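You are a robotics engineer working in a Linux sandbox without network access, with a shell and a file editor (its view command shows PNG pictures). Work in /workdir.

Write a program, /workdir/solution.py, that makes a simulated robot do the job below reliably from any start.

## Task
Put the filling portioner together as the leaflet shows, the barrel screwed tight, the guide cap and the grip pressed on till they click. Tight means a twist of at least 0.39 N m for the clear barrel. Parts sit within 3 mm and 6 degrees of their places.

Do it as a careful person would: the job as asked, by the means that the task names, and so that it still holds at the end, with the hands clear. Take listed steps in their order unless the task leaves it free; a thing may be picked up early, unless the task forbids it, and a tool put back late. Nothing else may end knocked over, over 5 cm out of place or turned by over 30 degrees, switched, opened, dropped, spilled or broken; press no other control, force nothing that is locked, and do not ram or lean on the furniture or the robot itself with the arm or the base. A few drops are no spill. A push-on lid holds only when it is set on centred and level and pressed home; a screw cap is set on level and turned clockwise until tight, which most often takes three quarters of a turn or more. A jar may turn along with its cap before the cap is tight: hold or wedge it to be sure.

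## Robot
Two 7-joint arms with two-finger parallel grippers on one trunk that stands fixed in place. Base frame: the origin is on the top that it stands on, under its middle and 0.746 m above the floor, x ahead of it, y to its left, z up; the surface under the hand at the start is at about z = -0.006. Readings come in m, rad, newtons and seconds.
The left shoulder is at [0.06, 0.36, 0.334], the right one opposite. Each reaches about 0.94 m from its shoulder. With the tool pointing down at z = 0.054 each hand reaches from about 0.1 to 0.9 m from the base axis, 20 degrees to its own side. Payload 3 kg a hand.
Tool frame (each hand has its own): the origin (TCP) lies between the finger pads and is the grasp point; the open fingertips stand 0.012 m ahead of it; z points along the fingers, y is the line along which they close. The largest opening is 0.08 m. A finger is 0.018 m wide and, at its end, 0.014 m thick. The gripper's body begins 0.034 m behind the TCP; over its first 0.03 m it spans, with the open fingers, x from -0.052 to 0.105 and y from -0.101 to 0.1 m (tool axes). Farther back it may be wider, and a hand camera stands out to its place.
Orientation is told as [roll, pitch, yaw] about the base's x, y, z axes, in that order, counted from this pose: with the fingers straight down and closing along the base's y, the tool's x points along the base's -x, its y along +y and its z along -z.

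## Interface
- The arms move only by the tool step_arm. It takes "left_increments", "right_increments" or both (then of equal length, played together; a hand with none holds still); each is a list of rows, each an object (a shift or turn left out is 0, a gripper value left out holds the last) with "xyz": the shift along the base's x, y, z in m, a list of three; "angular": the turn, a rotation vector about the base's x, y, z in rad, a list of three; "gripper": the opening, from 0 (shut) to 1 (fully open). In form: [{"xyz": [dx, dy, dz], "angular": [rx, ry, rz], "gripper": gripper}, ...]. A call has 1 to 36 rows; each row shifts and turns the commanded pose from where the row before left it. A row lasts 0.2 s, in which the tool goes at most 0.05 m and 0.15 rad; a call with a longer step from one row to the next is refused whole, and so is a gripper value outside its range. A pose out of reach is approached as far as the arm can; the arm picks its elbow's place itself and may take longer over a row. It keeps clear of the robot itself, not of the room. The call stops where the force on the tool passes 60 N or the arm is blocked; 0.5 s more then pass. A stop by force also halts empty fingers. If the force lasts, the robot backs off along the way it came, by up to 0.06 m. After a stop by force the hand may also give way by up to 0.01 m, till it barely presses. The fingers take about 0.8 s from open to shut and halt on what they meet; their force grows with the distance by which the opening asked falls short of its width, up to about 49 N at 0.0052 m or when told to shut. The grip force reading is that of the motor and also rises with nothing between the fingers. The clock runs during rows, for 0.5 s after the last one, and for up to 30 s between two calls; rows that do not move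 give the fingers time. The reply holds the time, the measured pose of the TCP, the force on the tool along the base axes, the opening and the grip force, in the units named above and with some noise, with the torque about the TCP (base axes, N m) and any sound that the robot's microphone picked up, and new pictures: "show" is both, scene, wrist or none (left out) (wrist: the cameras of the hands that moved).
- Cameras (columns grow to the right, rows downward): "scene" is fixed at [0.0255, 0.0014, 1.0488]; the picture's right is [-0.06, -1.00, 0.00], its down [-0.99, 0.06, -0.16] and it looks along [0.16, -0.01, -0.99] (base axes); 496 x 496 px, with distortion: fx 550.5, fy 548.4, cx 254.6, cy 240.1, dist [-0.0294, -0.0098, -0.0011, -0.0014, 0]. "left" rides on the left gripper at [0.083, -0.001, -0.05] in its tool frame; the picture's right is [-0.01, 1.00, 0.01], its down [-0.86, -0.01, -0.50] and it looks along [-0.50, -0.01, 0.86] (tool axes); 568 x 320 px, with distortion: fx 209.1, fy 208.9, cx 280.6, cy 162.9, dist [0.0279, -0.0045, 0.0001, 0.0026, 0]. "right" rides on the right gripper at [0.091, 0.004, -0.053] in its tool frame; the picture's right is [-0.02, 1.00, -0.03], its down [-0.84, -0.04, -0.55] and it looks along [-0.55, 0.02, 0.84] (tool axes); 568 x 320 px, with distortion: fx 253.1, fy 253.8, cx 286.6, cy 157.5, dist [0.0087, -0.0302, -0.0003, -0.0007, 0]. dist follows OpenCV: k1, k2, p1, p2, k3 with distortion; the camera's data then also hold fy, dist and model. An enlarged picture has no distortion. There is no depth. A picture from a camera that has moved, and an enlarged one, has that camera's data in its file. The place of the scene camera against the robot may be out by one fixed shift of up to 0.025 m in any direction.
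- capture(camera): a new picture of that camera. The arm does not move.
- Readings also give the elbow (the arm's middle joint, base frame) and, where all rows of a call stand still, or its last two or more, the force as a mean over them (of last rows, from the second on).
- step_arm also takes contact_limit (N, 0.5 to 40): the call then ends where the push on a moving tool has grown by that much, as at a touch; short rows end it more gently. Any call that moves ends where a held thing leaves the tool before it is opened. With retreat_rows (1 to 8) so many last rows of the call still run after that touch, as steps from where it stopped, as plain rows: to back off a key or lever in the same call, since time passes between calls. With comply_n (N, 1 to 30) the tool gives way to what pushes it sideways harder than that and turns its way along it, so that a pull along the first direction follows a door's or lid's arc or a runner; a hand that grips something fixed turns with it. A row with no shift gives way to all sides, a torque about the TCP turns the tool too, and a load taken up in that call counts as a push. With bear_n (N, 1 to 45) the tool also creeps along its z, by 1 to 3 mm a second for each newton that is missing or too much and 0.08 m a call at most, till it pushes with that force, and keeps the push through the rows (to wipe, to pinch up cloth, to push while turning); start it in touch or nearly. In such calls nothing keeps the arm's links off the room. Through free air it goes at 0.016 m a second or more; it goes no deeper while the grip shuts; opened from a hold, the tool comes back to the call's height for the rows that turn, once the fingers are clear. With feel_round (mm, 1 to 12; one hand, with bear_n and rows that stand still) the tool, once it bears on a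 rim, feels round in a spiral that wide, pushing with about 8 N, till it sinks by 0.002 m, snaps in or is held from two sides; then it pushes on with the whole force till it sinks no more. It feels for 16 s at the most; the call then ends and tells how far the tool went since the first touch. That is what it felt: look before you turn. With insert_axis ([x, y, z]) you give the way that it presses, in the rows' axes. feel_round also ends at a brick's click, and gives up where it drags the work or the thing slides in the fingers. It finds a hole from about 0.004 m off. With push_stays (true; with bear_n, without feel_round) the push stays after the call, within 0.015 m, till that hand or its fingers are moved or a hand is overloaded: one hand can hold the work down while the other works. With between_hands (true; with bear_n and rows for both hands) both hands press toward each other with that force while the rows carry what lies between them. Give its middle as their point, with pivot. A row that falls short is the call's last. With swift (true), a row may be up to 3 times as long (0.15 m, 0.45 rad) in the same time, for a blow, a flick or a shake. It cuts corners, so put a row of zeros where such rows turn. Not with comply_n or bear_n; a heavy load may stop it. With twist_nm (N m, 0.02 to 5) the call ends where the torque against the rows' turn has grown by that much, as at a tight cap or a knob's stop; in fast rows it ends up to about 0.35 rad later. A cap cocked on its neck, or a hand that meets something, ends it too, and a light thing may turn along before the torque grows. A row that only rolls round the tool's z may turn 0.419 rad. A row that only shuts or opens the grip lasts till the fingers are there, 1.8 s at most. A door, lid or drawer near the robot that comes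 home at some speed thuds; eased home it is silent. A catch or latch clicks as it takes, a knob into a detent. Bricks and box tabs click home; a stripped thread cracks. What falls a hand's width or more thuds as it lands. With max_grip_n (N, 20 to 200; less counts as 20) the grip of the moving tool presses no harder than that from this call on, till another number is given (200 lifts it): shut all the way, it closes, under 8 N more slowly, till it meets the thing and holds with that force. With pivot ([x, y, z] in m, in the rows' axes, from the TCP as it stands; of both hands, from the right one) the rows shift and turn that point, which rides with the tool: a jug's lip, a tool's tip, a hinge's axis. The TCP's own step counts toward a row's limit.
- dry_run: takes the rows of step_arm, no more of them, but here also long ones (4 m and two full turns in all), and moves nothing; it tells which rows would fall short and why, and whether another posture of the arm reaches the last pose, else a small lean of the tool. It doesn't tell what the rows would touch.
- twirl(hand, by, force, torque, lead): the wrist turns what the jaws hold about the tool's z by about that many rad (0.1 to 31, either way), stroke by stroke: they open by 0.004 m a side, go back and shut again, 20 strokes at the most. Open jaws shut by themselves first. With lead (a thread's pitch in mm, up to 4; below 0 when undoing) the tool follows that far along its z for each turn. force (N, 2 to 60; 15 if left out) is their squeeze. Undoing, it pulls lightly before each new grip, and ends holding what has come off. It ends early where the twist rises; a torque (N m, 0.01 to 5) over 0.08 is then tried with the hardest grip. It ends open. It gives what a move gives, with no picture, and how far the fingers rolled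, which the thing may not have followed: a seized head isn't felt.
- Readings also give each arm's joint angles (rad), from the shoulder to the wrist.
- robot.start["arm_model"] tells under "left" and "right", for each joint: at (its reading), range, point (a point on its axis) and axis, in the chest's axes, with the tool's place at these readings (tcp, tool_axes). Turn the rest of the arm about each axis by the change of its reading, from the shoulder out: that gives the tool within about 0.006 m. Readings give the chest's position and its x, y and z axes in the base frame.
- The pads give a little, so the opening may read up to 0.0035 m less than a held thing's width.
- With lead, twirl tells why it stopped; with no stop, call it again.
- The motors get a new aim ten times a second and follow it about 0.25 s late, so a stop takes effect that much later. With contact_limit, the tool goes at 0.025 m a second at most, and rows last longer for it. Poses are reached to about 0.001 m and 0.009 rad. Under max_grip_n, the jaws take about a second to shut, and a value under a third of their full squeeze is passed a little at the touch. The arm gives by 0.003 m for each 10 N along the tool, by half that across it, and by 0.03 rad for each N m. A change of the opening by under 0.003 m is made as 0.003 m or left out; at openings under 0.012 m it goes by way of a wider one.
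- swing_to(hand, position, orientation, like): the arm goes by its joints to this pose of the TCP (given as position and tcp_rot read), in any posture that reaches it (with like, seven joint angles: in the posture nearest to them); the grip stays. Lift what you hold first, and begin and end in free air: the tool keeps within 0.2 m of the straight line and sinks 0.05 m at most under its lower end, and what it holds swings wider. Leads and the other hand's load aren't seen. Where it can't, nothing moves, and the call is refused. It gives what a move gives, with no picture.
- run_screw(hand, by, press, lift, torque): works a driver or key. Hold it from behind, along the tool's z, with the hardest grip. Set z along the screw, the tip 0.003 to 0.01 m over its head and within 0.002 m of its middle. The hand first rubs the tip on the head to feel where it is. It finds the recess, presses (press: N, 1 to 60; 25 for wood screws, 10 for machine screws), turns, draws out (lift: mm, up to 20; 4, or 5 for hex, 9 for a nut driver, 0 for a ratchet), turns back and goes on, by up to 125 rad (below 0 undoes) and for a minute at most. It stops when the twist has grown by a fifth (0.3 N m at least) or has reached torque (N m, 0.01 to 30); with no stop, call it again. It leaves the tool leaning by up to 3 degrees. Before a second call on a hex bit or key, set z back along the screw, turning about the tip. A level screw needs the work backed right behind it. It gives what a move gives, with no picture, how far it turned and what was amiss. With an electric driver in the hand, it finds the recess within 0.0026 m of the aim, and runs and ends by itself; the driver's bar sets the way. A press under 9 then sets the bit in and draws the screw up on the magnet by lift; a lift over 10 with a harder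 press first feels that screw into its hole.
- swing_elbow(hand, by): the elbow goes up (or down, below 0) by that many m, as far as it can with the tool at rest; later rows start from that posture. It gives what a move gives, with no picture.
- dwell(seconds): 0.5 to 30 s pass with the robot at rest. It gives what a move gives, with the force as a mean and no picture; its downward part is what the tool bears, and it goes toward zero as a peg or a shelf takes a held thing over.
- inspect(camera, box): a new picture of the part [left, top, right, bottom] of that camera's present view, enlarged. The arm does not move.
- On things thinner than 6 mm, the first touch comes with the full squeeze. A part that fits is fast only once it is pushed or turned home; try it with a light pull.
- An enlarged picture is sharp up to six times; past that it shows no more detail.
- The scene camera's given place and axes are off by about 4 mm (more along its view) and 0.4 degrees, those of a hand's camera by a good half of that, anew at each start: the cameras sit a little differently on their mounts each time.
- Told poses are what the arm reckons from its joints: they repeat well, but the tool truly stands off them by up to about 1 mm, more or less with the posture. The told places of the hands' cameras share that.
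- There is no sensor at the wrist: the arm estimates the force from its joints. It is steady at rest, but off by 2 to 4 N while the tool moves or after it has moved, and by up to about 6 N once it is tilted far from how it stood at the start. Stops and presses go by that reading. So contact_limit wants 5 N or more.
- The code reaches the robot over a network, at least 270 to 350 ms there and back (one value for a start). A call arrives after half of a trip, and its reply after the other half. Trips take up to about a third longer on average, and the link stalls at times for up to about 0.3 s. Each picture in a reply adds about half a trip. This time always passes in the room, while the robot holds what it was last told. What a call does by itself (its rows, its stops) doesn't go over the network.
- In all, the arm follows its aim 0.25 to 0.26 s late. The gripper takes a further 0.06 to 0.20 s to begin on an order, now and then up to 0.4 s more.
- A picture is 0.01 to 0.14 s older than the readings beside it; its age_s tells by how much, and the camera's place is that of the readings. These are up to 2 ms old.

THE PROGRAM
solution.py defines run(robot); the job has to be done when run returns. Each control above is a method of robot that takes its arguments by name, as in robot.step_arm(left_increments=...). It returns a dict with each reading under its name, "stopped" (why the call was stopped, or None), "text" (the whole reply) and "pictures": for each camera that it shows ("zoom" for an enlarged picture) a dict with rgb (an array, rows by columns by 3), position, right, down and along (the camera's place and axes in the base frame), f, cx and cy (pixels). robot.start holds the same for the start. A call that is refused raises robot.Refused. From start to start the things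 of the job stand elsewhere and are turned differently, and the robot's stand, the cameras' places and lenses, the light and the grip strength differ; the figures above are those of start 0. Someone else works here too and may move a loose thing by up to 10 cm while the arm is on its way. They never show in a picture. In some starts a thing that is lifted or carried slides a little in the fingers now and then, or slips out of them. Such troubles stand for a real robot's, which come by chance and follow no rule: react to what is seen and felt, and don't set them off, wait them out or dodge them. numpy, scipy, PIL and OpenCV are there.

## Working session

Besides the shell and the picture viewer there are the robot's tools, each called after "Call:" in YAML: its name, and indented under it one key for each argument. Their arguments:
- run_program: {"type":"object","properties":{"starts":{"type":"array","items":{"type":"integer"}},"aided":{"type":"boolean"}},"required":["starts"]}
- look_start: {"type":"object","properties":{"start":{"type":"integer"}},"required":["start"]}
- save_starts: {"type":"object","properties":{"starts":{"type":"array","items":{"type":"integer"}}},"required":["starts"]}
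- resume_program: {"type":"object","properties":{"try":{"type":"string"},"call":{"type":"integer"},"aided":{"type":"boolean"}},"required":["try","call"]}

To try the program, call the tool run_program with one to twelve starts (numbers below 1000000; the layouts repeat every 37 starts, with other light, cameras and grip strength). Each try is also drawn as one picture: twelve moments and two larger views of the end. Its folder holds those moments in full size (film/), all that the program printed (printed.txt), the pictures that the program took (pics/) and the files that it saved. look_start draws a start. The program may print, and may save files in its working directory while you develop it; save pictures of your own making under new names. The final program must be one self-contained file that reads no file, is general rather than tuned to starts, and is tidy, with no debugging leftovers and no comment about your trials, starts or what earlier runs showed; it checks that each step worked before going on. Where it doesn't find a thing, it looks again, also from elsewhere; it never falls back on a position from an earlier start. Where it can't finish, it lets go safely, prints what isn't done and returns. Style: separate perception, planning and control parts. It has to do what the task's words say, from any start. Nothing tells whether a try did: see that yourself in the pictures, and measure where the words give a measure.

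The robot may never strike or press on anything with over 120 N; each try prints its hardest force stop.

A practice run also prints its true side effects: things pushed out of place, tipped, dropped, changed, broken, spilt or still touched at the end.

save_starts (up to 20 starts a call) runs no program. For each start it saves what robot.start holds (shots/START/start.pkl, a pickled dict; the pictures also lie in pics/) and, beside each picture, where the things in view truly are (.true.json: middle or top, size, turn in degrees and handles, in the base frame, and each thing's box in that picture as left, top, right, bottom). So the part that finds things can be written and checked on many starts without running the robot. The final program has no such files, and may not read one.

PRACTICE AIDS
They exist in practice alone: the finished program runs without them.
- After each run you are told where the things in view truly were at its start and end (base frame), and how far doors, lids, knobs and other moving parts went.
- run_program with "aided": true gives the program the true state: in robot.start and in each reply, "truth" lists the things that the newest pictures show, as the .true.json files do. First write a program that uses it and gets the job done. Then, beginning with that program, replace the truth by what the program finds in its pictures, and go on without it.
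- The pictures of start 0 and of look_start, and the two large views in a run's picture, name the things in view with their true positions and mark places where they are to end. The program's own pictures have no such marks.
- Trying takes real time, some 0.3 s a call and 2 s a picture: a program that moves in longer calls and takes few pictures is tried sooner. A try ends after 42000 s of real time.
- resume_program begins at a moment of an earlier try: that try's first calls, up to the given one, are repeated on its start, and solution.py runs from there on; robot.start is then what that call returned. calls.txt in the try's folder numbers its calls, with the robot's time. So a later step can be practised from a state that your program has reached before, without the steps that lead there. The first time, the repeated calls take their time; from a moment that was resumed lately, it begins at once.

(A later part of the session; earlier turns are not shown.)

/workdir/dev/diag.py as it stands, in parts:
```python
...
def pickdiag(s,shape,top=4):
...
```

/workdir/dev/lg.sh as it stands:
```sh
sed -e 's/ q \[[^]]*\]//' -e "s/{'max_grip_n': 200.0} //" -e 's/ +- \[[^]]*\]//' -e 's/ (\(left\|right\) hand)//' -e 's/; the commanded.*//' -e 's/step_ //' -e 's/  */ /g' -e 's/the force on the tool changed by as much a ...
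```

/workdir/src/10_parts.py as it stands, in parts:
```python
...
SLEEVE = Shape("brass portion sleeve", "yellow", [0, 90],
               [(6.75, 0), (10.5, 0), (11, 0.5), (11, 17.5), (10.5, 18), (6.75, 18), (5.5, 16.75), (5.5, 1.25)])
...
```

```bash
cd /workdir; cat dev/rg.sh; sh dev/rg.sh 033_start8 46 57 250; echo; sh dev/rg.sh 033_start26 46 54 250; echo; sh dev/rg.sh 033_start22 345 361 250; grep -h "SURVEY\|PLAN\|MOVED" runs/033_start22/log.txt | tail -14 | cut -c1-200
```

```text
# usage: rg.sh RUN FROM TO
awk -v a=$2 -v b=$3 '/^[0-9]/{n=$1} n>=a&&n<=b' runs/$1/log.txt | grep -v basket | sh dev/lg.sh | sed -e "s/{'contact_limit': \([0-9]*\)}/c\1/" -e "s/{'max_grip_n': 20.0}//" -e "s/'bear_n': /b/" -e "s/, 'twist_nm': /t/" -e 's/, /,/g' | cut -c1-${4:-170}
46 swing r 109.1 dq 0.04 [501.1 -2.1 441.5] [-0.04 -0.09 0.93] F [1.1,-1.0,1.9] T -0.08 gap 80.0 0.0 
47 swing r 111.1 dq 0.02 [179.5 235.5 142.6] [ 0. -0.2 1.83] F [0.3,0.6,-0.4] T -0.04 gap 80.0 0.0 
48 r 112.5 [179.7 235.3 142.5] [ 0. -0.2 1.83] F [0.3,0.9,-0.5] T 0.02 gap 63.9 0.1 
 # measure loose steel nozzle [-0.17 -1.4 -0.51 -1.02] tilt 0 sup 0.96 scale 1.0477 bottom -4.5 ERR [-0.58 -2.24 0.94] 0
50 r 114.5 [176.7 246.9 73.5] [ 0. -0.2 1.83] F [0.9,-0.6,-0.6] T 0.2 gap 63.9 0.0 
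 # measure loose steel nozzle [-0.26 1.02 -1.48 7.43] tilt 0 sup 0.85 scale 1.0555 bottom -6.1 ERR [-0.84 -1.22 -0.54] 0
52 r 117.6 c10 [174.1 255.1 37.3] [ 0. -0.2 1.83] F [-0.3,-1.4,-0.2] T -0.07 gap 63.9 0.1 
53 r 119.3 [174.2 255.1 37.3] [ 0. -0.2 1.83] F [-0.5,-1.3,-0.1] T -0.07 gap 46.9 30.5 
54 r 121.1 [178.8 234.8 142.8] [ 0. -0.2 1.83] F [-0.4,1.3,-4.2] T 0.01 gap 46.9 29.9 
55 swing r 125.0 dq 0.53 [262.7 -1.9 194.8] [-0. -0.2 -2.66] F [-1.3,0.3,-1.1] T -0.11 gap 2.8 0.1 heard: thud stopped: the held thing left the tool
 # TROUBLE 55 the right arm stopped on its way ['travel','swing','swing','_swing_to']
 # MOVED steel nozzle [0.25,-0.003,0.018] [0.279,-0.003,0.01] 64
56 dwell r 126.8 {'seconds': 1.0} [263.2 -1.4 194.7] [-0. -0.2 -2.66] F [-1.3,-0.2,-1.3] T -0.2 gap 0.0 22.5 
57 swing r 131.4 dq 0.02 [ 312.3 -378.4 408.9] [-0. 0.56 0. ] F [0.7,0.5,-2.8] T -0.19 gap 0.0 22.6 

46 swing r 111.6 dq 0.02 [ 194.8 -513.2 128.5] [ 0.01 -0.59 2.35] F [-2.2,2.3,1.5] T 0.05 gap 80.0 0.0 
47 r 112.9 [ 194.6 -513.3 128.5] [ 0.01 -0.59 2.35] F [-2.0,2.2,1.8] T 0.06 gap 64.0 0.1 
 # measure loose steel nozzle [0.79 0.57 0.75 1.29] tilt 0 sup 0.92 scale 1.0648 bottom -3.3 ERR [-0.64 0.12 -0.51] 0
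49 r 116.3 [ 168.4 -485.4 71.1] [ 0. -0.59 2.35] F [0.4,0.8,1.4] T 0.1 gap 64.0 0.0 
 # measure loose steel nozzle [ 1.16 -1.24 1.13 -9.56] tilt 0 sup 0.89 scale 1.0546 bottom -1.9 ERR [ 0.52 -1.12 0.62] 0
51 r 118.8 c10 [ 164.8 -481.6 63.1] [ 0. -0.59 2.35] F [0.2,1.8,-0.4] T 0.18 gap 64.0 0.0 right hand out of reach,approached as far as the arm can: row 3 (row 3: the arm would meet the robot's body; short by 0.004 m and 0.0 rad) 
52 r 119.8 c10 [ 164.8 -481.6 63.2] [ 0. -0.59 2.35] F [0.2,1.9,-0.5] T 0.17 gap 64.0 0.1 right hand out of reach,approached as far as the arm can: row 1 (row 1: the arm would meet the robot's body; short by 0.005 m and 0.0 rad) 
 # TROUBLE 52 the right hand was held up ['persist','fetch','pick','go']
53 dwell r 121.7 {'seconds': 1.0} [ 164.8 -481.6 63.2] [ 0. -0.59 2.35] F [0.2,1.8,-0.3] T 0.17 gap 64.0 0.0 
54 r 122.7 [ 164.8 -481.6 63.2] [ 0. -0.59 2.35] F [0.2,1.8,-0.4] T 0.17 gap 64.0 0.0 

345 l 695.1 [309. -72.1 188.6] [ 0. 0. -2.09] F [-4.2,6.5,25.6] T 0.08 gap 18.2 2.5 heard: snap 
346 l 697.0 [308.4 -71.3 294.3] [ 0. 0. -2.09] F [1.0,0.9,-1.3] T 0.07 gap 17.6 0.2 
 # measure seat black guide cap [0.19 0.1 0.41 0. ] tilt 0 sup 0.94 scale 1.0126 bottom 161.1 ERR [-0.44 -0.33 1.36] 0
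 # MARK 347 ['black guide cap'] level -7.7 scale 1.0145 cpu 84
 # TRUTH portioner stand [[0.319,-0.072,0.034],-95.0,0,[-0.008,0.077]]
 # TRUTH black guide cap [[0.309,-0.071,0.168],60.0,0,[0.16,0.176]]
 # PLAN brass portion sleeve tilt 0 right lean -0.20 -> -0.20 seated cost 1.6
348 swing l 703.6 dq 0.00 [382.1 360.5 695.8] [ 0. -0.04 -0. ] F [0.8,0.4,-1.0] T 0.1 gap 17.6 0.0 
349 swing r 705.7 dq 0.01 [501.6 -26. 383.5] [-0.18 0.07 1.1 ] F [-1.5,0.3,0.4] T 0.07 gap 73.1 0.0 
350 swing r 707.9 dq 0.01 [106. 177.5 112.1] [-0. -0.2 2.35] F [1.2,2.0,0.4] T 0.25 gap 73.1 0.1 
351 r 709.3 [106.3 177.4 112. ] [ 0. -0.2 2.35] F [1.4,2.0,0.1] T 0.24 gap 38.2 0.1 
 # measure loose brass portion sleeve [-1.07 2.66 -0.01 -0.04] tilt 0 sup 0.96 scale 1.0145 bottom -7.7 ERR [-0.33 1.07 0.46] 0
353 r 711.4 [ 95.7 189.8 42.9] [ 0. -0.2 2.35] F [-0.2,1.7,-0.5] T 0.19 gap 38.2 0.1 
 # measure loose brass portion sleeve [ 0.08 -0.36 0.36 -0.97] tilt 0 sup 0.90 scale 1.0135 bottom -7.3 ERR [-0.25 0.71 0.82] 0
355 r 714.3 c10 [ 90.6 195.3 8.4] [ 0. -0.2 2.35] F [0.2,2.3,0.0] T 0.22 gap 38.2 0.1 
356 r 715.6 [ 90.7 195.4 8.6] [ 0. -0.2 2.35] F [0.2,2.4,0.3] T 0.23 gap 21.4 44.0 
357 r 717.6 [105.6 180.2 111.8] [ 0. -0.2 2.35] F [-0.4,1.3,-0.9] T 0.03 gap 21.4 44.1 
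358 swing r 720.1 dq 1.57 [196.1 130.8 128.6] [-0.01 -0.21 2.73] F [0.2,2.0,0.2] T 0.22 gap 0.0 33.6 heard: thud stopped: the held thing left the tool
 # TROUBLE 358 the right arm stopped on its way ['travel','swing','swing','_swing_to']
 # MOVED brass portion sleeve [0.209,0.183,0.003] [0.193,0.213,0.003] 90
359 dwell r 722.0 {'seconds': 1.0} [195.1 131.4 128.1] [-0.01 -0.21 2.73] F [0.5,2.1,0.1] T 0.24 gap 0.0 33.3 
360 swing r 725.0 dq 0.01 [ 325.6 -377.1 408.7] [-0. 0.51 -0.01] F [-1.1,1.8,0.5] T 0.3 gap 0.0 33.1 
361 r 726.9 [ 326. -376.9 408.8] [-0. 0.51 -0.01] F [-0.9,1.8,0.4] T 0.31 gap 79.9 0.0 
  # PLAN piston tilt 0 left lean 0.00 -> 0.00 seated cost 0.7
  # PLAN blue piston ring tilt 0 left lean 0.00 -> 0.00 seated cost 0.7
  # PLAN black guide cap tilt 0 right lean 0.00 -> 0.00 seated cost 1.0
  # PLAN brass portion sleeve tilt 0 right lean -0.20 -> -0.20 seated cost 1.6
  # MOVED brass portion sleeve [0.209, 0.183, 0.003] [0.193, 0.213, 0.003] 90
  # SURVEY 15 stand 0.79 t0 e-1; nozzle 0.53 t0 e1; valve 0.34 t0 e1; ring 0.47 t0 e1; barrel 0.70 t0 e1; piston 0.42 t0 e1; ring 0.41 t0 e1; cap 0.72 t0 e1; grip 0.82 t0 e1; sleeve 0.73 t90 e1;
  # SURVEY 15 stand 0.79 t0 e-1; nozzle 0.52 t0 e1; valve 0.34 t0 e1; ring 0.47 t0 e1; barrel 0.70 t0 e1; piston 0.42 t0 e1; ring 0.42 t0 e1; cap 0.72 t0 e1; grip 0.82 t0 e1; sleeve 0.73 t90 e1;
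  # SURVEY 15 stand 0.79 t0 e-1; nozzle 0.53 t0 e1; valve 0.34 t0 e1; ring 0.47 t0 e1; barrel 0.70 t0 e1; piston 0.42 t0 e1; ring 0.42 t0 e1; cap 0.72 t0 e1; grip 0.82 t0 e1; sleeve 0.71 t0 e3;
  # SURVEY 15 stand 0.79 t0 e-1; nozzle 0.53 t0 e1; valve 0.34 t0 e1; ring 0.47 t0 e1; barrel 0.70 t0 e1; piston 0.42 t0 e1; ring 0.42 t0 e1; cap 0.72 t0 e1; grip 0.82 t0 e1; sleeve 0.72 t90 e1;
  # SURVEY 15 stand 0.79 t0 e-1; nozzle 0.53 t0 e1; valve 0.34 t0 e1; ring 0.47 t0 e1; barrel 0.70 t0 e1; piston 0.42 t0 e1; ring 0.41 t0 e1; cap 0.72 t0 e1; grip 0.82 t0 e1; sleeve 0.73 t90 e2;
  # SURVEY 15 stand 0.79 t0 e-1; nozzle 0.53 t0 e1; valve 0.34 t0 e1; ring 0.47 t0 e1; barrel 0.70 t0 e1; piston 0.42 t0 e1; ring 0.41 t0 e1; cap 0.72 t0 e1; grip 0.83 t0 e1; sleeve 0.72 t0 e2;
  # SURVEY 15 stand 0.79 t0 e-1; nozzle 0.53 t0 e1; valve 0.34 t0 e1; ring 0.47 t0 e1; barrel 0.70 t0 e1; piston 0.42 t0 e1; ring 0.42 t0 e1; cap 0.72 t0 e1; grip 0.82 t0 e1; sleeve 0.72 t0 e2;
  # SURVEY 15 stand 0.79 t0 e-1; nozzle 0.53 t0 e1; valve 0.34 t0 e1; ring 0.46 t0 e1; barrel 0.70 t0 e1; piston 0.42 t0 e1; ring 0.41 t0 e1; cap 0.72 t0 e1; grip 0.82 t0 e1; sleeve 0.73 t90 e1;
  # SURVEY 15 stand 0.79 t0 e-1; nozzle 0.53 t0 e1; valve 0.34 t0 e1; ring 0.46 t0 e1; barrel 0.70 t0 e1; piston 0.42 t0 e1; ring 0.42 t0 e1; cap 0.71 t0 e1; grip 0.82 t0 e1; sleeve 0.71 t0 e2;
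```

```bash
cd /workdir && cat dev/diag.py; ls runs/033_start22/state*; grep -n "ident" runs/033_start22/log.txt | head -4
```

```text
__name__='x'; exec(open('/workdir/dev/t_plan.py').read())
def why(sp,q=None,pose=None):
    F=sp.figure
    if q is not None: c=F.centres([q]); r=F.radii; names=[f'L{l+1}' for l in F.link]
    else: c=pose.outward(F.on_tool[:,:3])[None]; r=F.on_tool[:,3]; names=['']*len(r)
    n=len(F.on_tool); names[-n:]=(['back']+['hand']*5+['brk','cam','cam']+['palm']*7+['jaw']*n)[:n]
    D={'wall':sp.surroundings.to_walls(c),'clut':sp.surroundings.to_clutter(c),'fixed':sp._to_balls(c,sp.fixed)-.016,'own':sp._to_balls(c,sp.own)-.016,'table':c[...,2]-sp.surroundings.level+.003}
    D['own'][:,:-n]=1
    for b in sp.bodies: D[b.shape.name]=b.distance(c)
    for b in sp.work: d=b.distance(c); d[:,-F.jaw_count:]=1; D['W'+b.shape.name]=d
    o=sorted((round(float((d[0]-1.1*r+(.003 if k not in('own','fixed') else -.003)).min())*1000),k,names[(d[0]-1.1*r).argmin()]) for k,d in D.items())
    return [x for x in o if x[0]<15 and x[1:]!=('table','jaw')]
def upto(s,shape):
    w,P=load(s); step=STEPS[PARTS.index(shape)]
    for x in STEPS[:STEPS.index(step)]: del w.loose[x.shape]; w.stack.append(w.seat(x))
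    return w,P
def pickdiag(s,shape,top=4):
    w,P=s if isinstance(s,tuple) else state(s) if isinstance(s,str) else upto(s,shape); step=STEPS[PARTS.index(shape)]; s=s if isinstance(s,int) else ''
    b=w.loose[shape]; print('---',s,shape.name,b.middle,b.axis); res=[]
    for h in HANDS:
        sp=P.space(w,h,opening(step,b.scale),work=[b],without=shape)
        for _,g in P._grasps(step,b):
            for pose in g:
                R=pose.R; Q=sp.arm.postures(pose,0.05); Q=Q[sp.arm.slack(Q).min(1)>0.08]
                if len(Q)==0: continue
                rm=sp.room(Q); rm=np.where(rm[0]>0,rm[1],np.minimum(*rm)); res.append((rm.max(),h,round(np.arctan2(-R[0,1],R[1,1]),2),round(np.arcsin(R[2,0]),2),sp,Q[rm.argmax()]))
    for r in sorted(res,key=lambda r:-r[0])[:top]: print('%.0f'%(r[0]*1000),*r[1:4],why(r[4],r[5]),r[5].round(1))
runs/033_start22/state139.pkl
runs/033_start22/state169.pkl
runs/033_start22/state214.pkl
runs/033_start22/state257.pkl
runs/033_start22/state276.pkl
runs/033_start22/state299.pkl
runs/033_start22/state311.pkl
runs/033_start22/state331.pkl
runs/033_start22/state347.pkl
runs/033_start22/state393.pkl
runs/033_start22/state4.pkl
runs/033_start22/state43.pkl
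runs/033_start22/state434.pkl
runs/033_start22/state476.pkl
runs/033_start22/state517.pkl
runs/033_start22/state558.pkl
runs/033_start22/state600.pkl
runs/033_start22/state62.pkl
runs/033_start22/state641.pkl
runs/033_start22/state683.pkl
runs/033_start22/state725.pkl
runs/033_start22/state83.pkl
140:  # measure ident0 white seal ring [0. 0. 0. 0.] tilt 0 sup 1.00 scale 1.0160 bottom -8.3 ERR [-0.14  0.83 -0.51] 0
141:  # measure ident1 white seal ring [0. 0. 0. 0.] tilt 0 sup 1.00 scale 1.0160 bottom -8.3 ERR [-0.14  0.83 -0.51] 0
194:  # measure ident0 clear barrel [0. 0. 0. 0.] tilt 0 sup 0.94 scale 1.0101 bottom -7.4 ERR [-0.52  0.18  0.08] 0
195:  # measure ident1 clear barrel [0. 0. 0. 0.] tilt 0 sup 0.94 scale 1.0101 bottom -7.4 ERR [-0.52  0.18  0.08] 0
```

```bash
cd /workdir && export OMP_NUM_THREADS=1 && grep -n "ident" runs/033_start22/log.txt | sed -n 5,8p; python3 - <<'E'
exec(open('dev/diag.py').read())
pickdiag('runs/033_start22/state393.pkl',SLEEVE,6)
E
```

```text
423:  # measure ident0 brass portion sleeve [0. 0. 0. 0.] tilt 90 sup 0.99 scale 1.0138 bottom -7.2 ERR [-0.52  0.08  0.9 ] 90
424:  # measure ident1 brass portion sleeve [0. 0. 0. 0.] tilt 90 sup 0.99 scale 1.0138 bottom -7.2 ERR [-0.52  0.08  0.9 ] 90
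455:  # measure ident0 brass portion sleeve [0. 0. 0. 0.] tilt 90 sup 0.74 scale 1.0130 bottom -7.1 ERR [-0.35 -0.03  1.03] 90
456:  # measure ident1 brass portion sleeve [0. 0. 0. 0.] tilt 90 sup 0.74 scale 1.0130 bottom -7.1 ERR [-0.35 -0.03  1.03] 90
---  brass portion sleeve [0.192 0.213 0.004] [0.881 0.474 0.   ]
-6 left 0.49 -0.57 [(-3, 'clut', 'palm'), (-3, 'own', 'palm')] [-0.5  1.2  1.1  3.  -1.9  1.8 -3.4]
-6 left -2.65 0.58 [(-4, 'own', 'palm'), (-3, 'clut', 'palm')] [-0.5  1.2  1.1  3.  -1.9  1.8 -0.3]
-6 right 0.49 -0.57 [(-3, 'clut', 'palm'), (-3, 'fixed', 'palm')] [ 1.6  0.7 -0.3  2.  -2.   0.2 -3.3]
-6 right -2.65 0.58 [(-4, 'fixed', 'palm'), (-3, 'clut', 'palm')] [ 1.6  0.7 -0.3  2.  -2.   0.2 -0.2]
-7 left -2.65 0.73 [(-7, 'own', 'palm'), (2, 'wall', 'L4'), (4, 'clut', 'palm')] [ 2.6 -1.6 -2.1  3.  -2.1  2.3 -0.3]
-7 right -2.65 0.73 [(-7, 'fixed', 'palm'), (4, 'clut', 'palm')] [-2.5 -0.9 -2.4  2.1 -2.2  0.9 -0.5]
```

Call:
run_program:
  starts: [25,28,29,30,33,80,81,83,76,87,91,93]
  aided: true

```text
start 25: the program ran to its end; ended at 746 s after 374 calls; force stops 0; side effects: none; picture: runs/034_start25/film.png
truly, at the start (base frame, m): portioner stand middle [0.232, 0.039, 0.041], turned 88.0 degrees; steel nozzle middle [0.347, 0.284, 0.017], turned 149.0 degrees; red valve middle [0.454, 0.326, 0.006], turned 75.0 degrees; white seal ring middle [0.3, 0.467, 0.002], turned 176.0 degrees; piston middle [0.519, -0.232, 0.053], turned -3.0 degrees; blue piston ring middle [0.214, -0.312, 0.001], turned 14.0 degrees; brass portion sleeve middle [0.472, -0.006, 0.006], turned 104.0 degrees; clear barrel middle [0.423, 0.091, 0.026], turned 98.0 degrees; black guide cap middle [0.363, -0.052, 0.005], turned 175.0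 degrees; red piston grip middle [0.276, -0.125, 0.013], turned 90.0 degrees; portioner leaflet middle [0.609, 0.115, 0.134], turned -85.0 degrees; drying block middle [0.254, 0.296, 0.015], turned -85.0 degrees
truly, at the end (base frame, m): portioner stand middle [0.233, 0.04, 0.041], turned 88.0 degrees; steel nozzle middle [0.244, 0.04, 0.074], turned -137.0 degrees; red valve middle [0.244, 0.041, 0.095], turned 117.0 degrees; white seal ring middle [0.244, 0.041, 0.1], turned 84.0 degrees; brass portion sleeve middle [0.244, 0.041, 0.198], turned 149.0 degrees; clear barrel middle [0.243, 0.04, 0.127], turned 48.0 degrees; black guide cap middle [0.243, 0.04, 0.18], turned 70.0 degrees; red piston grip middle [0.243, 0.041, 0.226], turned 74.0 degrees; drying block middle [0.254, 0.296, 0.015], turned -85.0 degrees

start 28: the program ran to its end; ended at 808 s after 361 calls; force stops 0; side effects: none; picture: runs/034_start28/film.png
truly, at the start (base frame, m): portioner stand middle [0.377, 0.249, 0.03], turned 147.0 degrees; steel nozzle middle [0.298, 0.433, 0.009], turned -61.0 degrees; red valve middle [0.24, 0.336, 0.0], turned -73.0 degrees; white seal ring middle [0.538, 0.581, -0.004], turned 24.0 degrees; piston middle [0.16, -0.043, 0.041], turned -135.0 degrees; brass portion sleeve middle [0.415, -0.057, 0.0], turned -32.0 degrees; clear barrel middle [0.395, 0.46, 0.017], turned -41.0 degrees; black guide cap middle [0.383, 0.1, -0.001], turned -67.0 degrees; red piston grip middle [0.15, 0.183, 0.006], turned -83.0 degrees; portioner leaflet middle [0.591, 0.276, 0.129], turned -83.0 degrees; drying block middle [0.236, 0.476, 0.007], turned -98.0 degrees
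truly, at the end (base frame, m): portioner stand middle [0.291, 0.269, 0.03], turned 99.0 degrees; red valve middle [0.3, 0.27, 0.078], turned 180.0 degrees; white seal ring middle [0.3, 0.271, 0.082], turned -176.0 degrees; piston middle [0.16, -0.043, 0.041], turned -135.0 degrees; blue piston ring middle [0.041, -0.155, -0.005], turned -48.0 degrees; brass portion sleeve middle [0.415, -0.057, 0.0], turned -32.0 degrees; clear barrel middle [0.3, 0.27, 0.107], turned 160.0 degrees; black guide cap middle [0.383, 0.1, -0.001], turned -67.0 degrees; red piston grip middle [0.15, 0.183, 0.006], turned -83.0 degrees; small bamboo basket middle [0.315, -0.303, 0.015], turned -16.0 degrees; small bamboo basket middle [0.517, -0.46, 0.015], turned -64.0 degrees; small bamboo basket middle [0.333, -0.502, 0.015], turned -119.0 degrees
T 214 the barrel doesn't get tight
T 324 the clear barrel isn't seen on the portioner
EXC IndexError('list index out of range')

start 29: the program ran to its end; ended at 1374 s after 600 calls; force stops 0; side effects: none; picture: runs/034_start29/film.png
truly, at the start (base frame, m): portioner stand middle [0.201, 0.093, 0.037], turned -84.0 degrees; steel nozzle middle [0.221, 0.321, 0.014], turned -179.0 degrees; red valve middle [0.242, -0.098, 0.002], turned -116.0 degrees; white seal ring middle [0.401, -0.098, -0.002], turned -123.0 degrees; piston middle [0.357, -0.174, 0.05], turned -40.0 degrees; blue piston ring middle [0.545, -0.247, -0.002], turned -147.0 degrees; brass portion sleeve middle [0.419, 0.011, 0.002], turned -161.0 degrees; clear barrel middle [0.325, 0.231, 0.023], turned 88.0 degrees; black guide cap middle [0.357, -0.276, 0.001], turned 152.0 degrees; red piston grip middle [0.54, -0.118, 0.01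], turned 156.0 degrees; portioner leaflet middle [0.613, 0.177, 0.12], turned -92.0 degrees; drying block middle [0.385, 0.287, 0.011], turned -70.0 degrees; small bamboo basket middle [0.317, -0.494, 0.019], turned -65.0 degrees; small bamboo basket middle [0.567, -0.585, 0.019], turned -63.0 degrees
truly, at the end (base frame, m): portioner stand middle [0.201, 0.093, 0.037], turned -84.0 degrees; steel nozzle middle [0.19, 0.093, 0.071], turned -74.0 degrees; red valve middle [0.19, 0.093, 0.091], turned -115.0 degrees; white seal ring middle [0.19, 0.093, 0.097], turned 101.0 degrees; piston middle [0.357, -0.174, 0.05], turned -40.0 degrees; blue piston ring middle [0.545, -0.247, -0.002], turned -147.0 degrees; brass portion sleeve middle [0.419, 0.011, 0.002], turned -161.0 degrees; clear barrel middle [0.325, 0.231, 0.023], turned 89.0 degrees; black guide cap middle [0.357, -0.276, 0.001], turned 152.0 degrees; red piston grip middle [0.54, -0.118, 0.01], turned 156.0 degrees; drying block middle [0.389, 0.291, 0.011], turned -70.0 degrees; portioner leaflet middle [0.613, 0.177, 0.12], turned -92.0 degrees
T 114 the right hand was held up
T 167 the right hand was held up
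T 222 the left hand was held up
T 273 the right hand was held up
T 325 the left hand was held up
T 378 the right hand was held up
T 430 the left hand was held up
T 489 the left hand was held up
T 541 the right hand was held up
T 597 the right hand was held up
Stopped: the right hand was held up. Not done: clear barrel put in its place; clear barrel screwed tight; piston put in its place; piston pressed home; blue piston ring put in its place; blue piston ring settled on the piston; black guide cap put in its place; black guide cap pressed home; brass portion sleeve put in its place; brass portion sleeve pressed home; red piston grip put in its place; red piston grip pressed home

start 30: the program ran to its end; ended at 658 s after 339 calls; force stops 0; side effects: none; picture: runs/034_start30/film.png
truly, at the start (base frame, m): portioner stand middle [0.305, -0.091, 0.035], turned -3.0 degrees; steel nozzle middle [0.287, 0.05, 0.011], turned -168.0 degrees; red valve middle [0.178, 0.126, 0.0], turned -21.0 degrees; white seal ring middle [0.164, 0.041, -0.004], turned -55.0 degrees; piston middle [0.11, -0.174, 0.047], turned -20.0 degrees; blue piston ring middle [0.221, -0.408, -0.004], turned -160.0 degrees; brass portion sleeve middle [0.405, -0.065, 0.0], turned -162.0 degrees; clear barrel middle [0.436, 0.152, 0.02], turned -33.0 degrees; black guide cap middle [0.449, -0.178, -0.001], turned -14.0 degrees; red piston grip middle [0.426, -0.396, 0.008], turned 133.0 degrees; portioner leaflet middle [0.603, -0.126, 0.123], turned -97.0 degrees
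truly, at the end (base frame, m): portioner stand middle [0.306, -0.093, 0.035], turned -7.0 degrees; steel nozzle middle [0.305, -0.104, 0.068], turned -172.0 degrees; red valve middle [0.305, -0.104, 0.088], turned 126.0 degrees; white seal ring middle [0.304, -0.104, 0.093], turned 60.0 degrees; brass portion sleeve middle [0.305, -0.105, 0.192], turned -56.0 degrees; clear barrel middle [0.305, -0.104, 0.121], turned -143.0 degrees; black guide cap middle [0.306, -0.104, 0.174], turned -167.0 degrees; red piston grip middle [0.306, -0.104, 0.219], turned -167.0 degrees; portioner leaflet middle [0.603, -0.126, 0.123], turned -97.0 degrees; drying block middle [0.239, 0.167, 0.009], turned -48.0 degrees

start 33: the program ran to its end; ended at 645 s after 340 calls; force stops 0; side effects: none; picture: runs/034_start33/film.png
truly, at the start (base frame, m): portioner stand middle [0.346, -0.072, 0.041], turned -75.0 degrees; steel nozzle middle [0.376, -0.194, 0.019], turned 164.0 degrees; red valve middle [0.369, 0.035, 0.009], turned 132.0 degrees; white seal ring middle [0.503, 0.238, 0.005], turned -2.0 degrees; piston middle [0.231, -0.174, 0.053], turned -46.0 degrees; blue piston ring middle [0.248, -0.431, 0.004], turned 69.0 degrees; brass portion sleeve middle [0.445, -0.192, 0.009], turned 6.0 degrees; clear barrel middle [0.394, 0.184, 0.028], turned -132.0 degrees; black guide cap middle [0.433, -0.335, 0.008], turned -11.0 degrees; red piston grip middle [0.147, 0.022, 0.016], turned 17.0 degrees; portioner leaflet middle [0.597, -0.062, 0.135], turned -95.0 degrees
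truly, at the end (base frame, m): portioner stand middle [0.346, -0.072, 0.041], turned -74.0 degrees; red valve middle [0.336, -0.075, 0.092], turned 148.0 degrees; white seal ring middle [0.337, -0.075, 0.096], turned 134.0 degrees; brass portion sleeve middle [0.336, -0.074, 0.19], turned -146.0 degrees; clear barrel middle [0.336, -0.074, 0.122], turned -41.0 degrees; black guide cap middle [0.336, -0.074, 0.173], turned -43.0 degrees; red piston grip middle [0.336, -0.074, 0.215], turned 17.0 degrees; portioner leaflet middle [0.597, -0.062, 0.135], turned -95.0 degrees; drying block middle [0.283, 0.151, 0.017], turned -95.0 degrees

start 80: the program ran to its end; ended at 664 s after 337 calls; force stops 0; side effects: none; picture: runs/034_start80/film.png
truly, at the start (base frame, m): portioner stand middle [0.332, 0.499, 0.034], turned -76.0 degrees; steel nozzle middle [0.46, 0.455, 0.012], turned 57.0 degrees; red valve middle [0.457, 0.385, 0.002], turned 107.0 degrees; white seal ring middle [0.523, 0.953, -0.002], turned -131.0 degrees; piston middle [0.492, 0.349, 0.045], turned -114.0 degrees; blue piston ring middle [0.103, 0.484, -0.002], turned 140.0 degrees; brass portion sleeve middle [0.29, 0.213, 0.002], turned 154.0 degrees; clear barrel middle [0.47, 0.557, 0.02], turned 82.0 degrees; black guide cap middle [0.379, 0.287, 0.001], turned -87.0 degrees; red piston grip middle [0.196, 0.605, 0.009], turned -77.0 degrees; small bamboo basket middle [0.485, -0.207, 0.017], turned -40.0 degrees; drying block middle [0.353, 0.739, 0.01], turned -100.0 degrees
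truly, at the end (base frame, m): portioner stand middle [0.334, 0.501, 0.034], turned -88.0 degrees; steel nozzle middle [0.325, 0.501, 0.064], turned -46.0 degrees; red valve middle [0.325, 0.501, 0.083], turned -8.0 degrees; piston middle [0.325, 0.501, 0.147], turned 95.0 degrees; blue piston ring middle [0.325, 0.501, 0.108], turned 74.0 degrees; brass portion sleeve middle [0.325, 0.501, 0.177], turned -146.0 degrees; clear barrel middle [0.325, 0.501, 0.112], turned -30.0 degrees; black guide cap middle [0.325, 0.501, 0.161], turned -42.0 degrees; red piston grip middle [0.325, 0.501, 0.203], turned -107.0 degrees; drying block middle [0.353, 0.739, 0.01], turned -100.0 degrees; portioner leaflet middle [0.647, 0.467, 0.128], turned -95.0 degrees

start 81: the program ran to its end; ended at 756 s after 382 calls; force stops 0; side effects: none; picture: runs/034_start81/film.png
truly, at the start (base frame, m): portioner stand middle [0.218, 0.143, 0.045], turned 9.0 degrees; steel nozzle middle [0.318, 0.328, 0.02], turned 180.0 degrees; red valve middle [0.328, -0.03, 0.009], turned -22.0 degrees; white seal ring middle [0.164, 0.508, 0.005], turned -22.0 degrees; piston middle [0.264, -0.306, 0.057], turned -128.0 degrees; blue piston ring middle [0.261, -0.07, 0.004], turned 106.0 degrees; brass portion sleeve middle [0.39, 0.198, 0.009], turned 169.0 degrees; clear barrel middle [0.371, 0.416, 0.03], turned -27.0 degrees; black guide cap middle [0.434, 0.014, 0.008], turned 77.0 degrees; red piston grip middle [0.072, 0.071, 0.017], turned -113.0 degrees; portioner leaflet middle [0.58, 0.134, 0.142], turned -82.0 degrees; drying block middle [0.221, 0.315, 0.018], turned -83.0 degrees; small bamboo basket middle [0.355, -0.44, 0.025], turned -59.0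 degrees
truly, at the end (base frame, m): portioner stand middle [0.218, 0.144, 0.045], turned 9.0 degrees; steel nozzle middle [0.221, 0.134, 0.078], turned -121.0 degrees; red valve middle [0.22, 0.133, 0.099], turned 7.0 degrees; white seal ring middle [0.22, 0.133, 0.104], turned -112.0 degrees; blue piston ring middle [0.219, 0.134, 0.128], turned 138.0 degrees; brass portion sleeve middle [0.219, 0.134, 0.205], turned -147.0 degrees; clear barrel middle [0.22, 0.134, 0.133], turned -95.0 degrees; black guide cap middle [0.22, 0.134, 0.187], turned 109.0 degrees; red piston grip middle [0.22, 0.133, 0.233], turned 127.0 degrees; drying block middle [0.221, 0.315, 0.018], turned -83.0 degrees

start 83: the program ran to its end; ended at 1641 s after 855 calls; force stops 0; side effects: none; picture: runs/034_start83/film.png
truly, at the start (base frame, m): portioner stand middle [0.328, -0.03, 0.036], turned 101.0 degrees; steel nozzle middle [0.313, -0.235, 0.015], turned 177.0 degrees; red valve middle [0.25, -0.173, 0.005], turned 143.0 degrees; white seal ring middle [0.434, 0.257, 0.001], turned 157.0 degrees; piston middle [0.441, -0.213, 0.047], turned 59.0 degrees; blue piston ring middle [0.193, -0.442, 0.001], turned 9.0 degrees; brass portion sleeve middle [0.462, 0.104, 0.005], turned 173.0 degrees; clear barrel middle [0.225, 0.131, 0.023], turned 151.0 degrees; black guide cap middle [0.449, -0.05, 0.005], turned -108.0 degrees; red piston grip middle [0.18, 0.287, 0.012], turned -65.0 degrees; portioner leaflet middle [0.628, 0.088, 0.138], turned -84.0 degrees; small bamboo basket middle [0.383, -0.55, 0.023], turned 21.0 degrees; small bamboo basket middle [0.562, -0.591, 0.023], turned 0.0 degrees; drying block middle [0.292, 0.27, 0.013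], turned -125.0 degrees
truly, at the end (base frame, m): portioner stand middle [0.329, -0.03, 0.036], turned 102.0 degrees; piston middle [0.339, -0.028, 0.147], turned 44.0 degrees; blue piston ring middle [0.338, -0.028, 0.108], turned 115.0 degrees; brass portion sleeve middle [0.338, -0.028, 0.176], turned -156.0 degrees; clear barrel middle [0.338, -0.028, 0.113], turned -90.0 degrees; black guide cap middle [0.338, -0.028, 0.16], turned 102.0 degrees; red piston grip middle [0.339, -0.028, 0.201], turned 47.0 degrees; portioner leaflet middle [0.628, 0.088, 0.138], turned -84.0 degrees; drying block middle [0.292, 0.27, 0.013], turned -125.0 degrees
T 370 the red piston grip doesn't click
T 427 the red piston grip doesn't click
T 481 the red piston grip doesn't click
T 537 the red piston grip doesn't click
T 591 the red piston grip doesn't click
T 645 the red piston grip doesn't click
T 698 the red piston grip doesn't click
T 754 the red piston grip doesn't click
T 809 the red piston grip doesn't click

start 76: the program ran to its end; ended at 730 s after 371 calls; force stops 0; side effects: none; picture: runs/034_start76/film.png
truly, at the start (base frame, m): portioner stand middle [0.318, 0.143, 0.037], turned -77.0 degrees; steel nozzle middle [0.348, -0.15, 0.013], turned -61.0 degrees; red valve middle [0.347, 0.28, 0.002], turned 52.0 degrees; white seal ring middle [0.314, 0.511, -0.002], turned 28.0 degrees; piston middle [0.336, -0.025, 0.049], turned -111.0 degrees; blue piston ring middle [0.437, -0.214, -0.002], turned -137.0 degrees; brass portion sleeve middle [0.244, -0.195, 0.002], turned -168.0 degrees; clear barrel middle [0.442, 0.196, 0.023], turned -79.0 degrees; black guide cap middle [0.265, -0.058, 0.001], turned -120.0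 degrees; red piston grip middle [0.212, 0.23, 0.01], turned 106.0 degrees; drying block middle [0.283, 0.339, 0.011], turned -98.0 degrees; portioner leaflet middle [0.629, 0.145, 0.119], turned -88.0 degrees
truly, at the end (base frame, m): portioner stand middle [0.318, 0.144, 0.037], turned -79.0 degrees; red valve middle [0.307, 0.142, 0.091], turned 140.0 degrees; white seal ring middle [0.308, 0.141, 0.096], turned -19.0 degrees; piston middle [0.307, 0.142, 0.163], turned -109.0 degrees; blue piston ring middle [0.307, 0.142, 0.119], turned -91.0 degrees; brass portion sleeve middle [0.307, 0.142, 0.196], turned 42.0 degrees; clear barrel middle [0.307, 0.142, 0.124], turned 153.0 degrees; black guide cap middle [0.307, 0.142, 0.178], turned -107.0 degrees; red piston grip middle [0.307, 0.142, 0.224], turned -134.0 degrees; drying block middle [0.283, 0.339, 0.011], turned -98.0 degrees; portioner leaflet middle [0.629, 0.145, 0.119], turned -88.0 degrees

start 87: the program ran to its end; ended at 820 s after 419 calls; force stops 0; side effects: none; picture: runs/034_start87/film.png
truly, at the start (base frame, m): portioner stand middle [0.276, -0.185, 0.042], turned 3.0 degrees; steel nozzle middle [0.22, 0.269, 0.019], turned -5.0 degrees; red valve middle [0.45, 0.139, 0.008], turned -115.0 degrees; white seal ring middle [0.585, 0.319, 0.004], turned -12.0 degrees; piston middle [0.253, 0.056, 0.053], turned -169.0 degrees; blue piston ring middle [-0.046, -0.136, 0.004], turned -127.0 degrees; brass portion sleeve middle [0.253, -0.406, 0.008], turned 76.0 degrees; clear barrel middle [0.35, -0.026, 0.028], turned 131.0 degrees; black guide cap middle [0.078, -0.124, 0.007], turned -97.0 degrees; red piston grip middle [0.17, 0.022, 0.015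], turned -94.0 degrees; portioner leaflet middle [0.61, -0.06, 0.127], turned -95.0 degrees; small bamboo basket middle [0.285, -0.536, 0.025], turned 11.0 degrees
truly, at the end (base frame, m): portioner stand middle [0.276, -0.185, 0.042], turned 3.0 degrees; white seal ring middle [0.275, -0.195, 0.098], turned -145.0 degrees; piston middle [0.276, -0.195, 0.161], turned -133.0 degrees; brass portion sleeve middle [0.276, -0.194, 0.193], turned 101.0 degrees; clear barrel middle [0.276, -0.195, 0.124], turned -88.0 degrees; black guide cap middle [0.276, -0.195, 0.175], turned 7.0 degrees; red piston grip middle [0.276, -0.195, 0.219], turned -124.0 degrees; portioner leaflet middle [0.61, -0.06, 0.127], turned -95.0 degrees
T 105 the red valve isn't seen where it should be

start 91: the program ran to its end; ended at 1616 s after 787 calls; force stops 0; side effects: none; picture: runs/034_start91/film.png
truly, at the start (base frame, m): portioner stand middle [0.282, -0.084, 0.041], turned 161.0 degrees; steel nozzle middle [0.308, 0.21, 0.018], turned 34.0 degrees; red valve middle [0.369, 0.143, 0.007], turned 101.0 degrees; white seal ring middle [0.403, 0.537, 0.003], turned -143.0 degrees; piston middle [0.393, -0.083, 0.053], turned -47.0 degrees; blue piston ring middle [0.055, -0.242, 0.003], turned -152.0 degrees; brass portion sleeve middle [0.352, 0.305, 0.007], turned 59.0 degrees; clear barrel middle [0.066, 0.163, 0.027], turned 164.0 degrees; black guide cap middle [0.192, 0.087, 0.006], turned -83.0 degrees; red piston grip middle [0.336, -0.313, 0.015], turned -141.0 degrees; portioner leaflet middle [0.577, 0.083, 0.135], turned -89.0 degrees; drying block middle [0.216, 0.307, 0.016], turned -101.0 degrees
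truly, at the end (base frame, m): portioner stand middle [0.284, -0.086, 0.041], turned 157.0 degrees; brass portion sleeve middle [0.288, -0.076, 0.195], turned -90.0 degrees; clear barrel middle [0.288, -0.077, 0.126], turned -14.0 degrees; black guide cap middle [0.288, -0.077, 0.178], turned -113.0 degrees; red piston grip middle [0.289, -0.077, 0.223], turned 174.0 degrees; portioner leaflet middle [0.577, 0.083, 0.135], turned -89.0 degrees
T 70 the red valve isn't seen where it should be
T 174 the left hand was held up
T 358 the left hand was held up
T 461 the left hand was held up
T 518 the right hand was held up
T 578 the right hand was held up
T 644 the blue piston ring isn't seen on the portioner

start 93: the program ran to its end; ended at 666 s after 340 calls; force stops 0; side effects: none; picture: runs/034_start93/film.png
truly, at the start (base frame, m): portioner stand middle [0.156, -0.022, 0.038], turned -69.0 degrees; steel nozzle middle [0.156, 0.223, 0.016], turned -160.0 degrees; red valve middle [0.475, 0.332, 0.006], turned -28.0 degrees; white seal ring middle [0.004, 0.145, 0.002], turned -11.0 degrees; piston middle [0.245, -0.218, 0.049], turned 54.0 degrees; blue piston ring middle [0.57, -0.321, 0.002], turned -155.0 degrees; brass portion sleeve middle [0.329, 0.025, 0.006], turned -53.0 degrees; clear barrel middle [0.355, 0.229, 0.024], turned -89.0 degrees; black guide cap middle [0.387, -0.06, 0.005], turned 144.0 degrees; red piston grip middle [0.327, -0.169, 0.013], turned -165.0 degrees; portioner leaflet middle [0.586, -0.036, 0.126], turned -89.0 degrees; drying block middle [0.249, 0.24, 0.014], turned -87.0 degrees
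truly, at the end (base frame, m): portioner stand middle [0.156, -0.022, 0.038], turned -69.0 degrees; steel nozzle middle [0.147, -0.026, 0.068], turned -85.0 degrees; red valve middle [0.147, -0.026, 0.087], turned -73.0 degrees; white seal ring middle [0.147, -0.026, 0.092], turned 64.0 degrees; brass portion sleeve middle [0.147, -0.025, 0.184], turned -69.0 degrees; clear barrel middle [0.147, -0.025, 0.117], turned 73.0 degrees; black guide cap middle [0.147, -0.025, 0.167], turned -156.0 degrees; red piston grip middle [0.147, -0.025, 0.208], turned 149.0 degrees; drying block middle [0.249, 0.24, 0.014], turned -87.0 degrees
```

```bash
cd /workdir; sh dev/rg.sh 034_start28 133 175 150
```

```text
133 swing r 280.5 dq 0.05 [274.1 124.4 172.5] [ 0. -0.3 -2.09] F [-0.2,-0.5,-0.3] T 0.07 gap 35.1 0.1 
134 r 282.0 [274.3 124.3 172.7] [ 0. -0.3 -2.1] F [-0.1,-0.6,-0.4] T 0.06 gap 80.1 0.0 
 # measure ident0 clear barrel [0. 0. 0. 0.] tilt 0 sup 0.91 scale 0.9285 bottom -8.0 ERR [ 0.79 -0.31 0.47] 0
 # measure ident1 clear barrel [0. 0. 0. 0.] tilt 0 sup 0.91 scale 0.9285 bottom -8.0 ERR [ 0.79 -0.31 0.47] 0
 # PLAN clear barrel tilt 0 right lean 0.00 -> 0.00 seated cost 0.3
136 swing r 293.7 dq 0.01 [254.7 88.8 174.1] [0. 0. 1.05] F [-0.6,0.3,-0.2] T -0.15 gap 80.1 0.1 
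137 r 295.1 [254.7 88.8 173.9] [0. 0. 1.05] F [-0.6,0.3,-0.3] T -0.13 gap 61.9 0.2 
 # measure loose clear barrel [-0.48 0.96 -0.21 -1.46] tilt 0 sup 0.90 scale 0.9303 bottom -8.6 ERR [ 0.31 0.65 -0.12] 0
139 r 297.3 [254.1 89.6 103.3] [0. 0. 1.05] F [0.3,0.0,2.2] T -0.05 gap 61.9 0.0 
 # measure loose clear barrel [-0.11 -0.13 0.32 -0.55] tilt 0 sup 0.89 scale 0.9298 bottom -8.3 ERR [0.2 0.52 0.2 ] 0
141 r 300.3 c10 [254.5 89.9 68.7] [0. 0. 1.05] F [-0.3,1.2,0.2] T -0.04 gap 61.9 0.0 
142 r 302.2 [254.5 89.6 68.2] [0. 0. 1.05] F [-0.5,1.3,0.5] T -0.06 gap 46.3 41.1 
143 r 304.1 [254.2 89.1 173.9] [0. 0. 1.05] F [0.3,0.7,-3.2] T -0.05 gap 46.3 41.1 
144 swing r 306.6 dq 0.00 [381.5 258.1 235.6] [0. 0. 0.86] F [-0.7,0.6,-1.0] T -0.12 gap 46.3 41.8 
 # measure held clear barrel [0.26 0.07 0.04 2.36] tilt 0 sup 0.85 scale 0.9312 bottom 159.2 ERR [-0.51 0.23 0.86] 0
 # measure stack white seal ring [ 0.14 0.33 -0.56 -1.71] tilt 0 sup 0.72 scale 0.9296 bottom 77.6 ERR [0.29 0.92 0.02] 0
147 r 309.4 [381.6 259.9 175.2] [0. 0. 0.86] F [-1.5,0.0,0.6] T -0.07 gap 46.3 40.3 
 # measure held clear barrel [ 0.02 -0.01 0.01 -1.63] tilt 0 sup 0.86 scale 0.9312 bottom 98.5 ERR [0.31 0.78 0.2 ] 0
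 # measure stack white seal ring [ 0.19 -0.3 0.33 -1.71] tilt 0 sup 0.64 scale 0.9280 bottom 78.0 ERR [0.48 0.62 0.36] 0
150 r 312.1 [382.2 258.5 168.4] [0. 0. 0.86] F [-1.5,0.8,0.5] T -0.03 gap 46.3 41.2 
151 r 315.6 c8 [382.5 258.5 145.7] [0. 0. 0.86] F [-2.0,-0.3,0.0] T -0.04 gap 46.0 41.4 stopped in row 12: touch
 # LOWER 1.3
152 r 316.9 [382.4 258.5 145.6] [0. 0. 0.86] F [-2.2,-0.3,-0.1] T -0.01 gap 62.1 0.1 
153 r 318.5 [381.8 258.9 236.3] [0. 0. 0.86] F [-1.4,0.2,-0.2] T -0.03 gap 62.1 0.1 
 # measure seat clear barrel [-0.12 0.06 1.58 0. ] tilt 0 sup 0.79 scale 0.9280 bottom 69.1 ERR [-0.64 0.69 0.72] 0
 # MARK 154 ['clear barrel'] level -8.4 scale 0.9312 cpu 57
 # TRUTH clear barrel [[0.382,0.258,0.115],-85.0,0,[0.068,0.161]]
 # TRUTH portioner stand [[0.377,0.25,0.03],147.0,0,[-0.009,0.07]]
155 swing r 322.7 dq 0.01 [381. 258.4 249.6] [ 0. -0. 2.62] F [-0.9,-0.7,-0.2] T -0.05 gap 62.1 0.1 
156 r 323.8 [380.9 258.5 249.6] [ 0. -0. 2.62] F [-0.8,-0.9,-0.4] T -0.03 gap 62.1 0.0 
 # measure stack clear barrel [-0.31 -0.96 1.05 1.77] tilt 0 sup 0.92 scale 0.9296 bottom 68.7 ERR [-0.83 -0.33 0.19] 0
158 r 325.9 [381.3 258.8 189.1] [ 0. -0. 2.62] F [-0.1,-0.3,0.3] T -0.01 gap 62.1 0.0 
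 # measure stack clear barrel [0.09 0.05 0.05 0.55] tilt 0 sup 0.90 scale 0.9301 bottom 68.7 ERR [-0.74 -0.28 0.25] 0
160 r 329.4 c10 [381.4 257.9 145.9] [ 0. -0. 2.62] F [0.9,0.5,-0.3] T 0.0 gap 62.1 0.1 
161 r 331.4 [381.3 257.9 145.6] [ 0. -0. 2.62] F [1.1,0.7,-0.4] T -0.03 gap 45.5 41.2 
162 r 332.8 {b22} [382.2 259.1 145.5] [ 0. -0. 2.59] F [-3.0,-6.0,21.9] T 0.07 gap 45.5 40.8 
163 r 340.5 {b22t0.4} [382.6 259.2 143.9] [ 0. -0.01 0.22] F [-4.7,-4.7,22.4] T -0.02 gap 45.5 40.9 
164 r 341.9 [382.5 259.1 143.9] [ 0. -0.01 0.22] F [-0.8,2.8,9.5] T -0.01 gap 45.5 40.6 
165 r 343.6 [382.6 259.1 143.8] [ 0. -0.01 0.22] F [-1.5,0.7,0.1] T -0.05 gap 62.4 0.2 
166 r 348.1 [381.9 257.7 137.8] [-0.01 0.01 2.61] F [-0.1,0.3,0.9] T 0.0 gap 62.4 0.0 
167 r 350.1 [381.9 258.1 138. ] [-0.01 0.01 2.61] F [-0.1,0.7,0.3] T -0.02 gap 45.2 40.9 
168 r 351.7 {b22} [382.1 258.7 137.8] [-0. 0.01 2.58] F [-2.2,-6.5,22.1] T 0.02 gap 45.2 41.3 
169 r 359.4 {b22t0.4} [382.5 259.2 136.5] [-0. 0. 0.22] F [-3.0,-3.4,21.2] T 0.0 gap 45.2 40.9 
170 r 360.9 [382.4 259.1 136.5] [-0. 0. 0.22] F [-0.5,2.0,10.2] T 0.0 gap 45.2 40.7 
171 r 362.6 [382.4 259.1 136.4] [-0. 0. 0.22] F [-0.9,1.4,0.8] T -0.02 gap 62.4 0.1 
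172 r 367.0 [381.2 257.3 130.2] [-0. 0. 2.62] F [-0.9,0.2,0.7] T -0.05 gap 62.4 0.0 
173 r 369.1 [381.2 257.4 130.7] [0. 0. 2.62] F [-1.9,0.3,1.2] T -0.07 gap 45.5 41.0 
174 r 370.6 {b22} [382.2 258.7 130.5] [0. 0. 2.59] F [-4.8,-6.4,20.8] T -0.02 gap 45.5 41.5 
175 r 378.3 {b22t0.4} [382.4 259.7 129. ] [0. 0. 0.22] F [-2.0,-1.5,21.2] T -0.02 gap 45.5 41.0 
```

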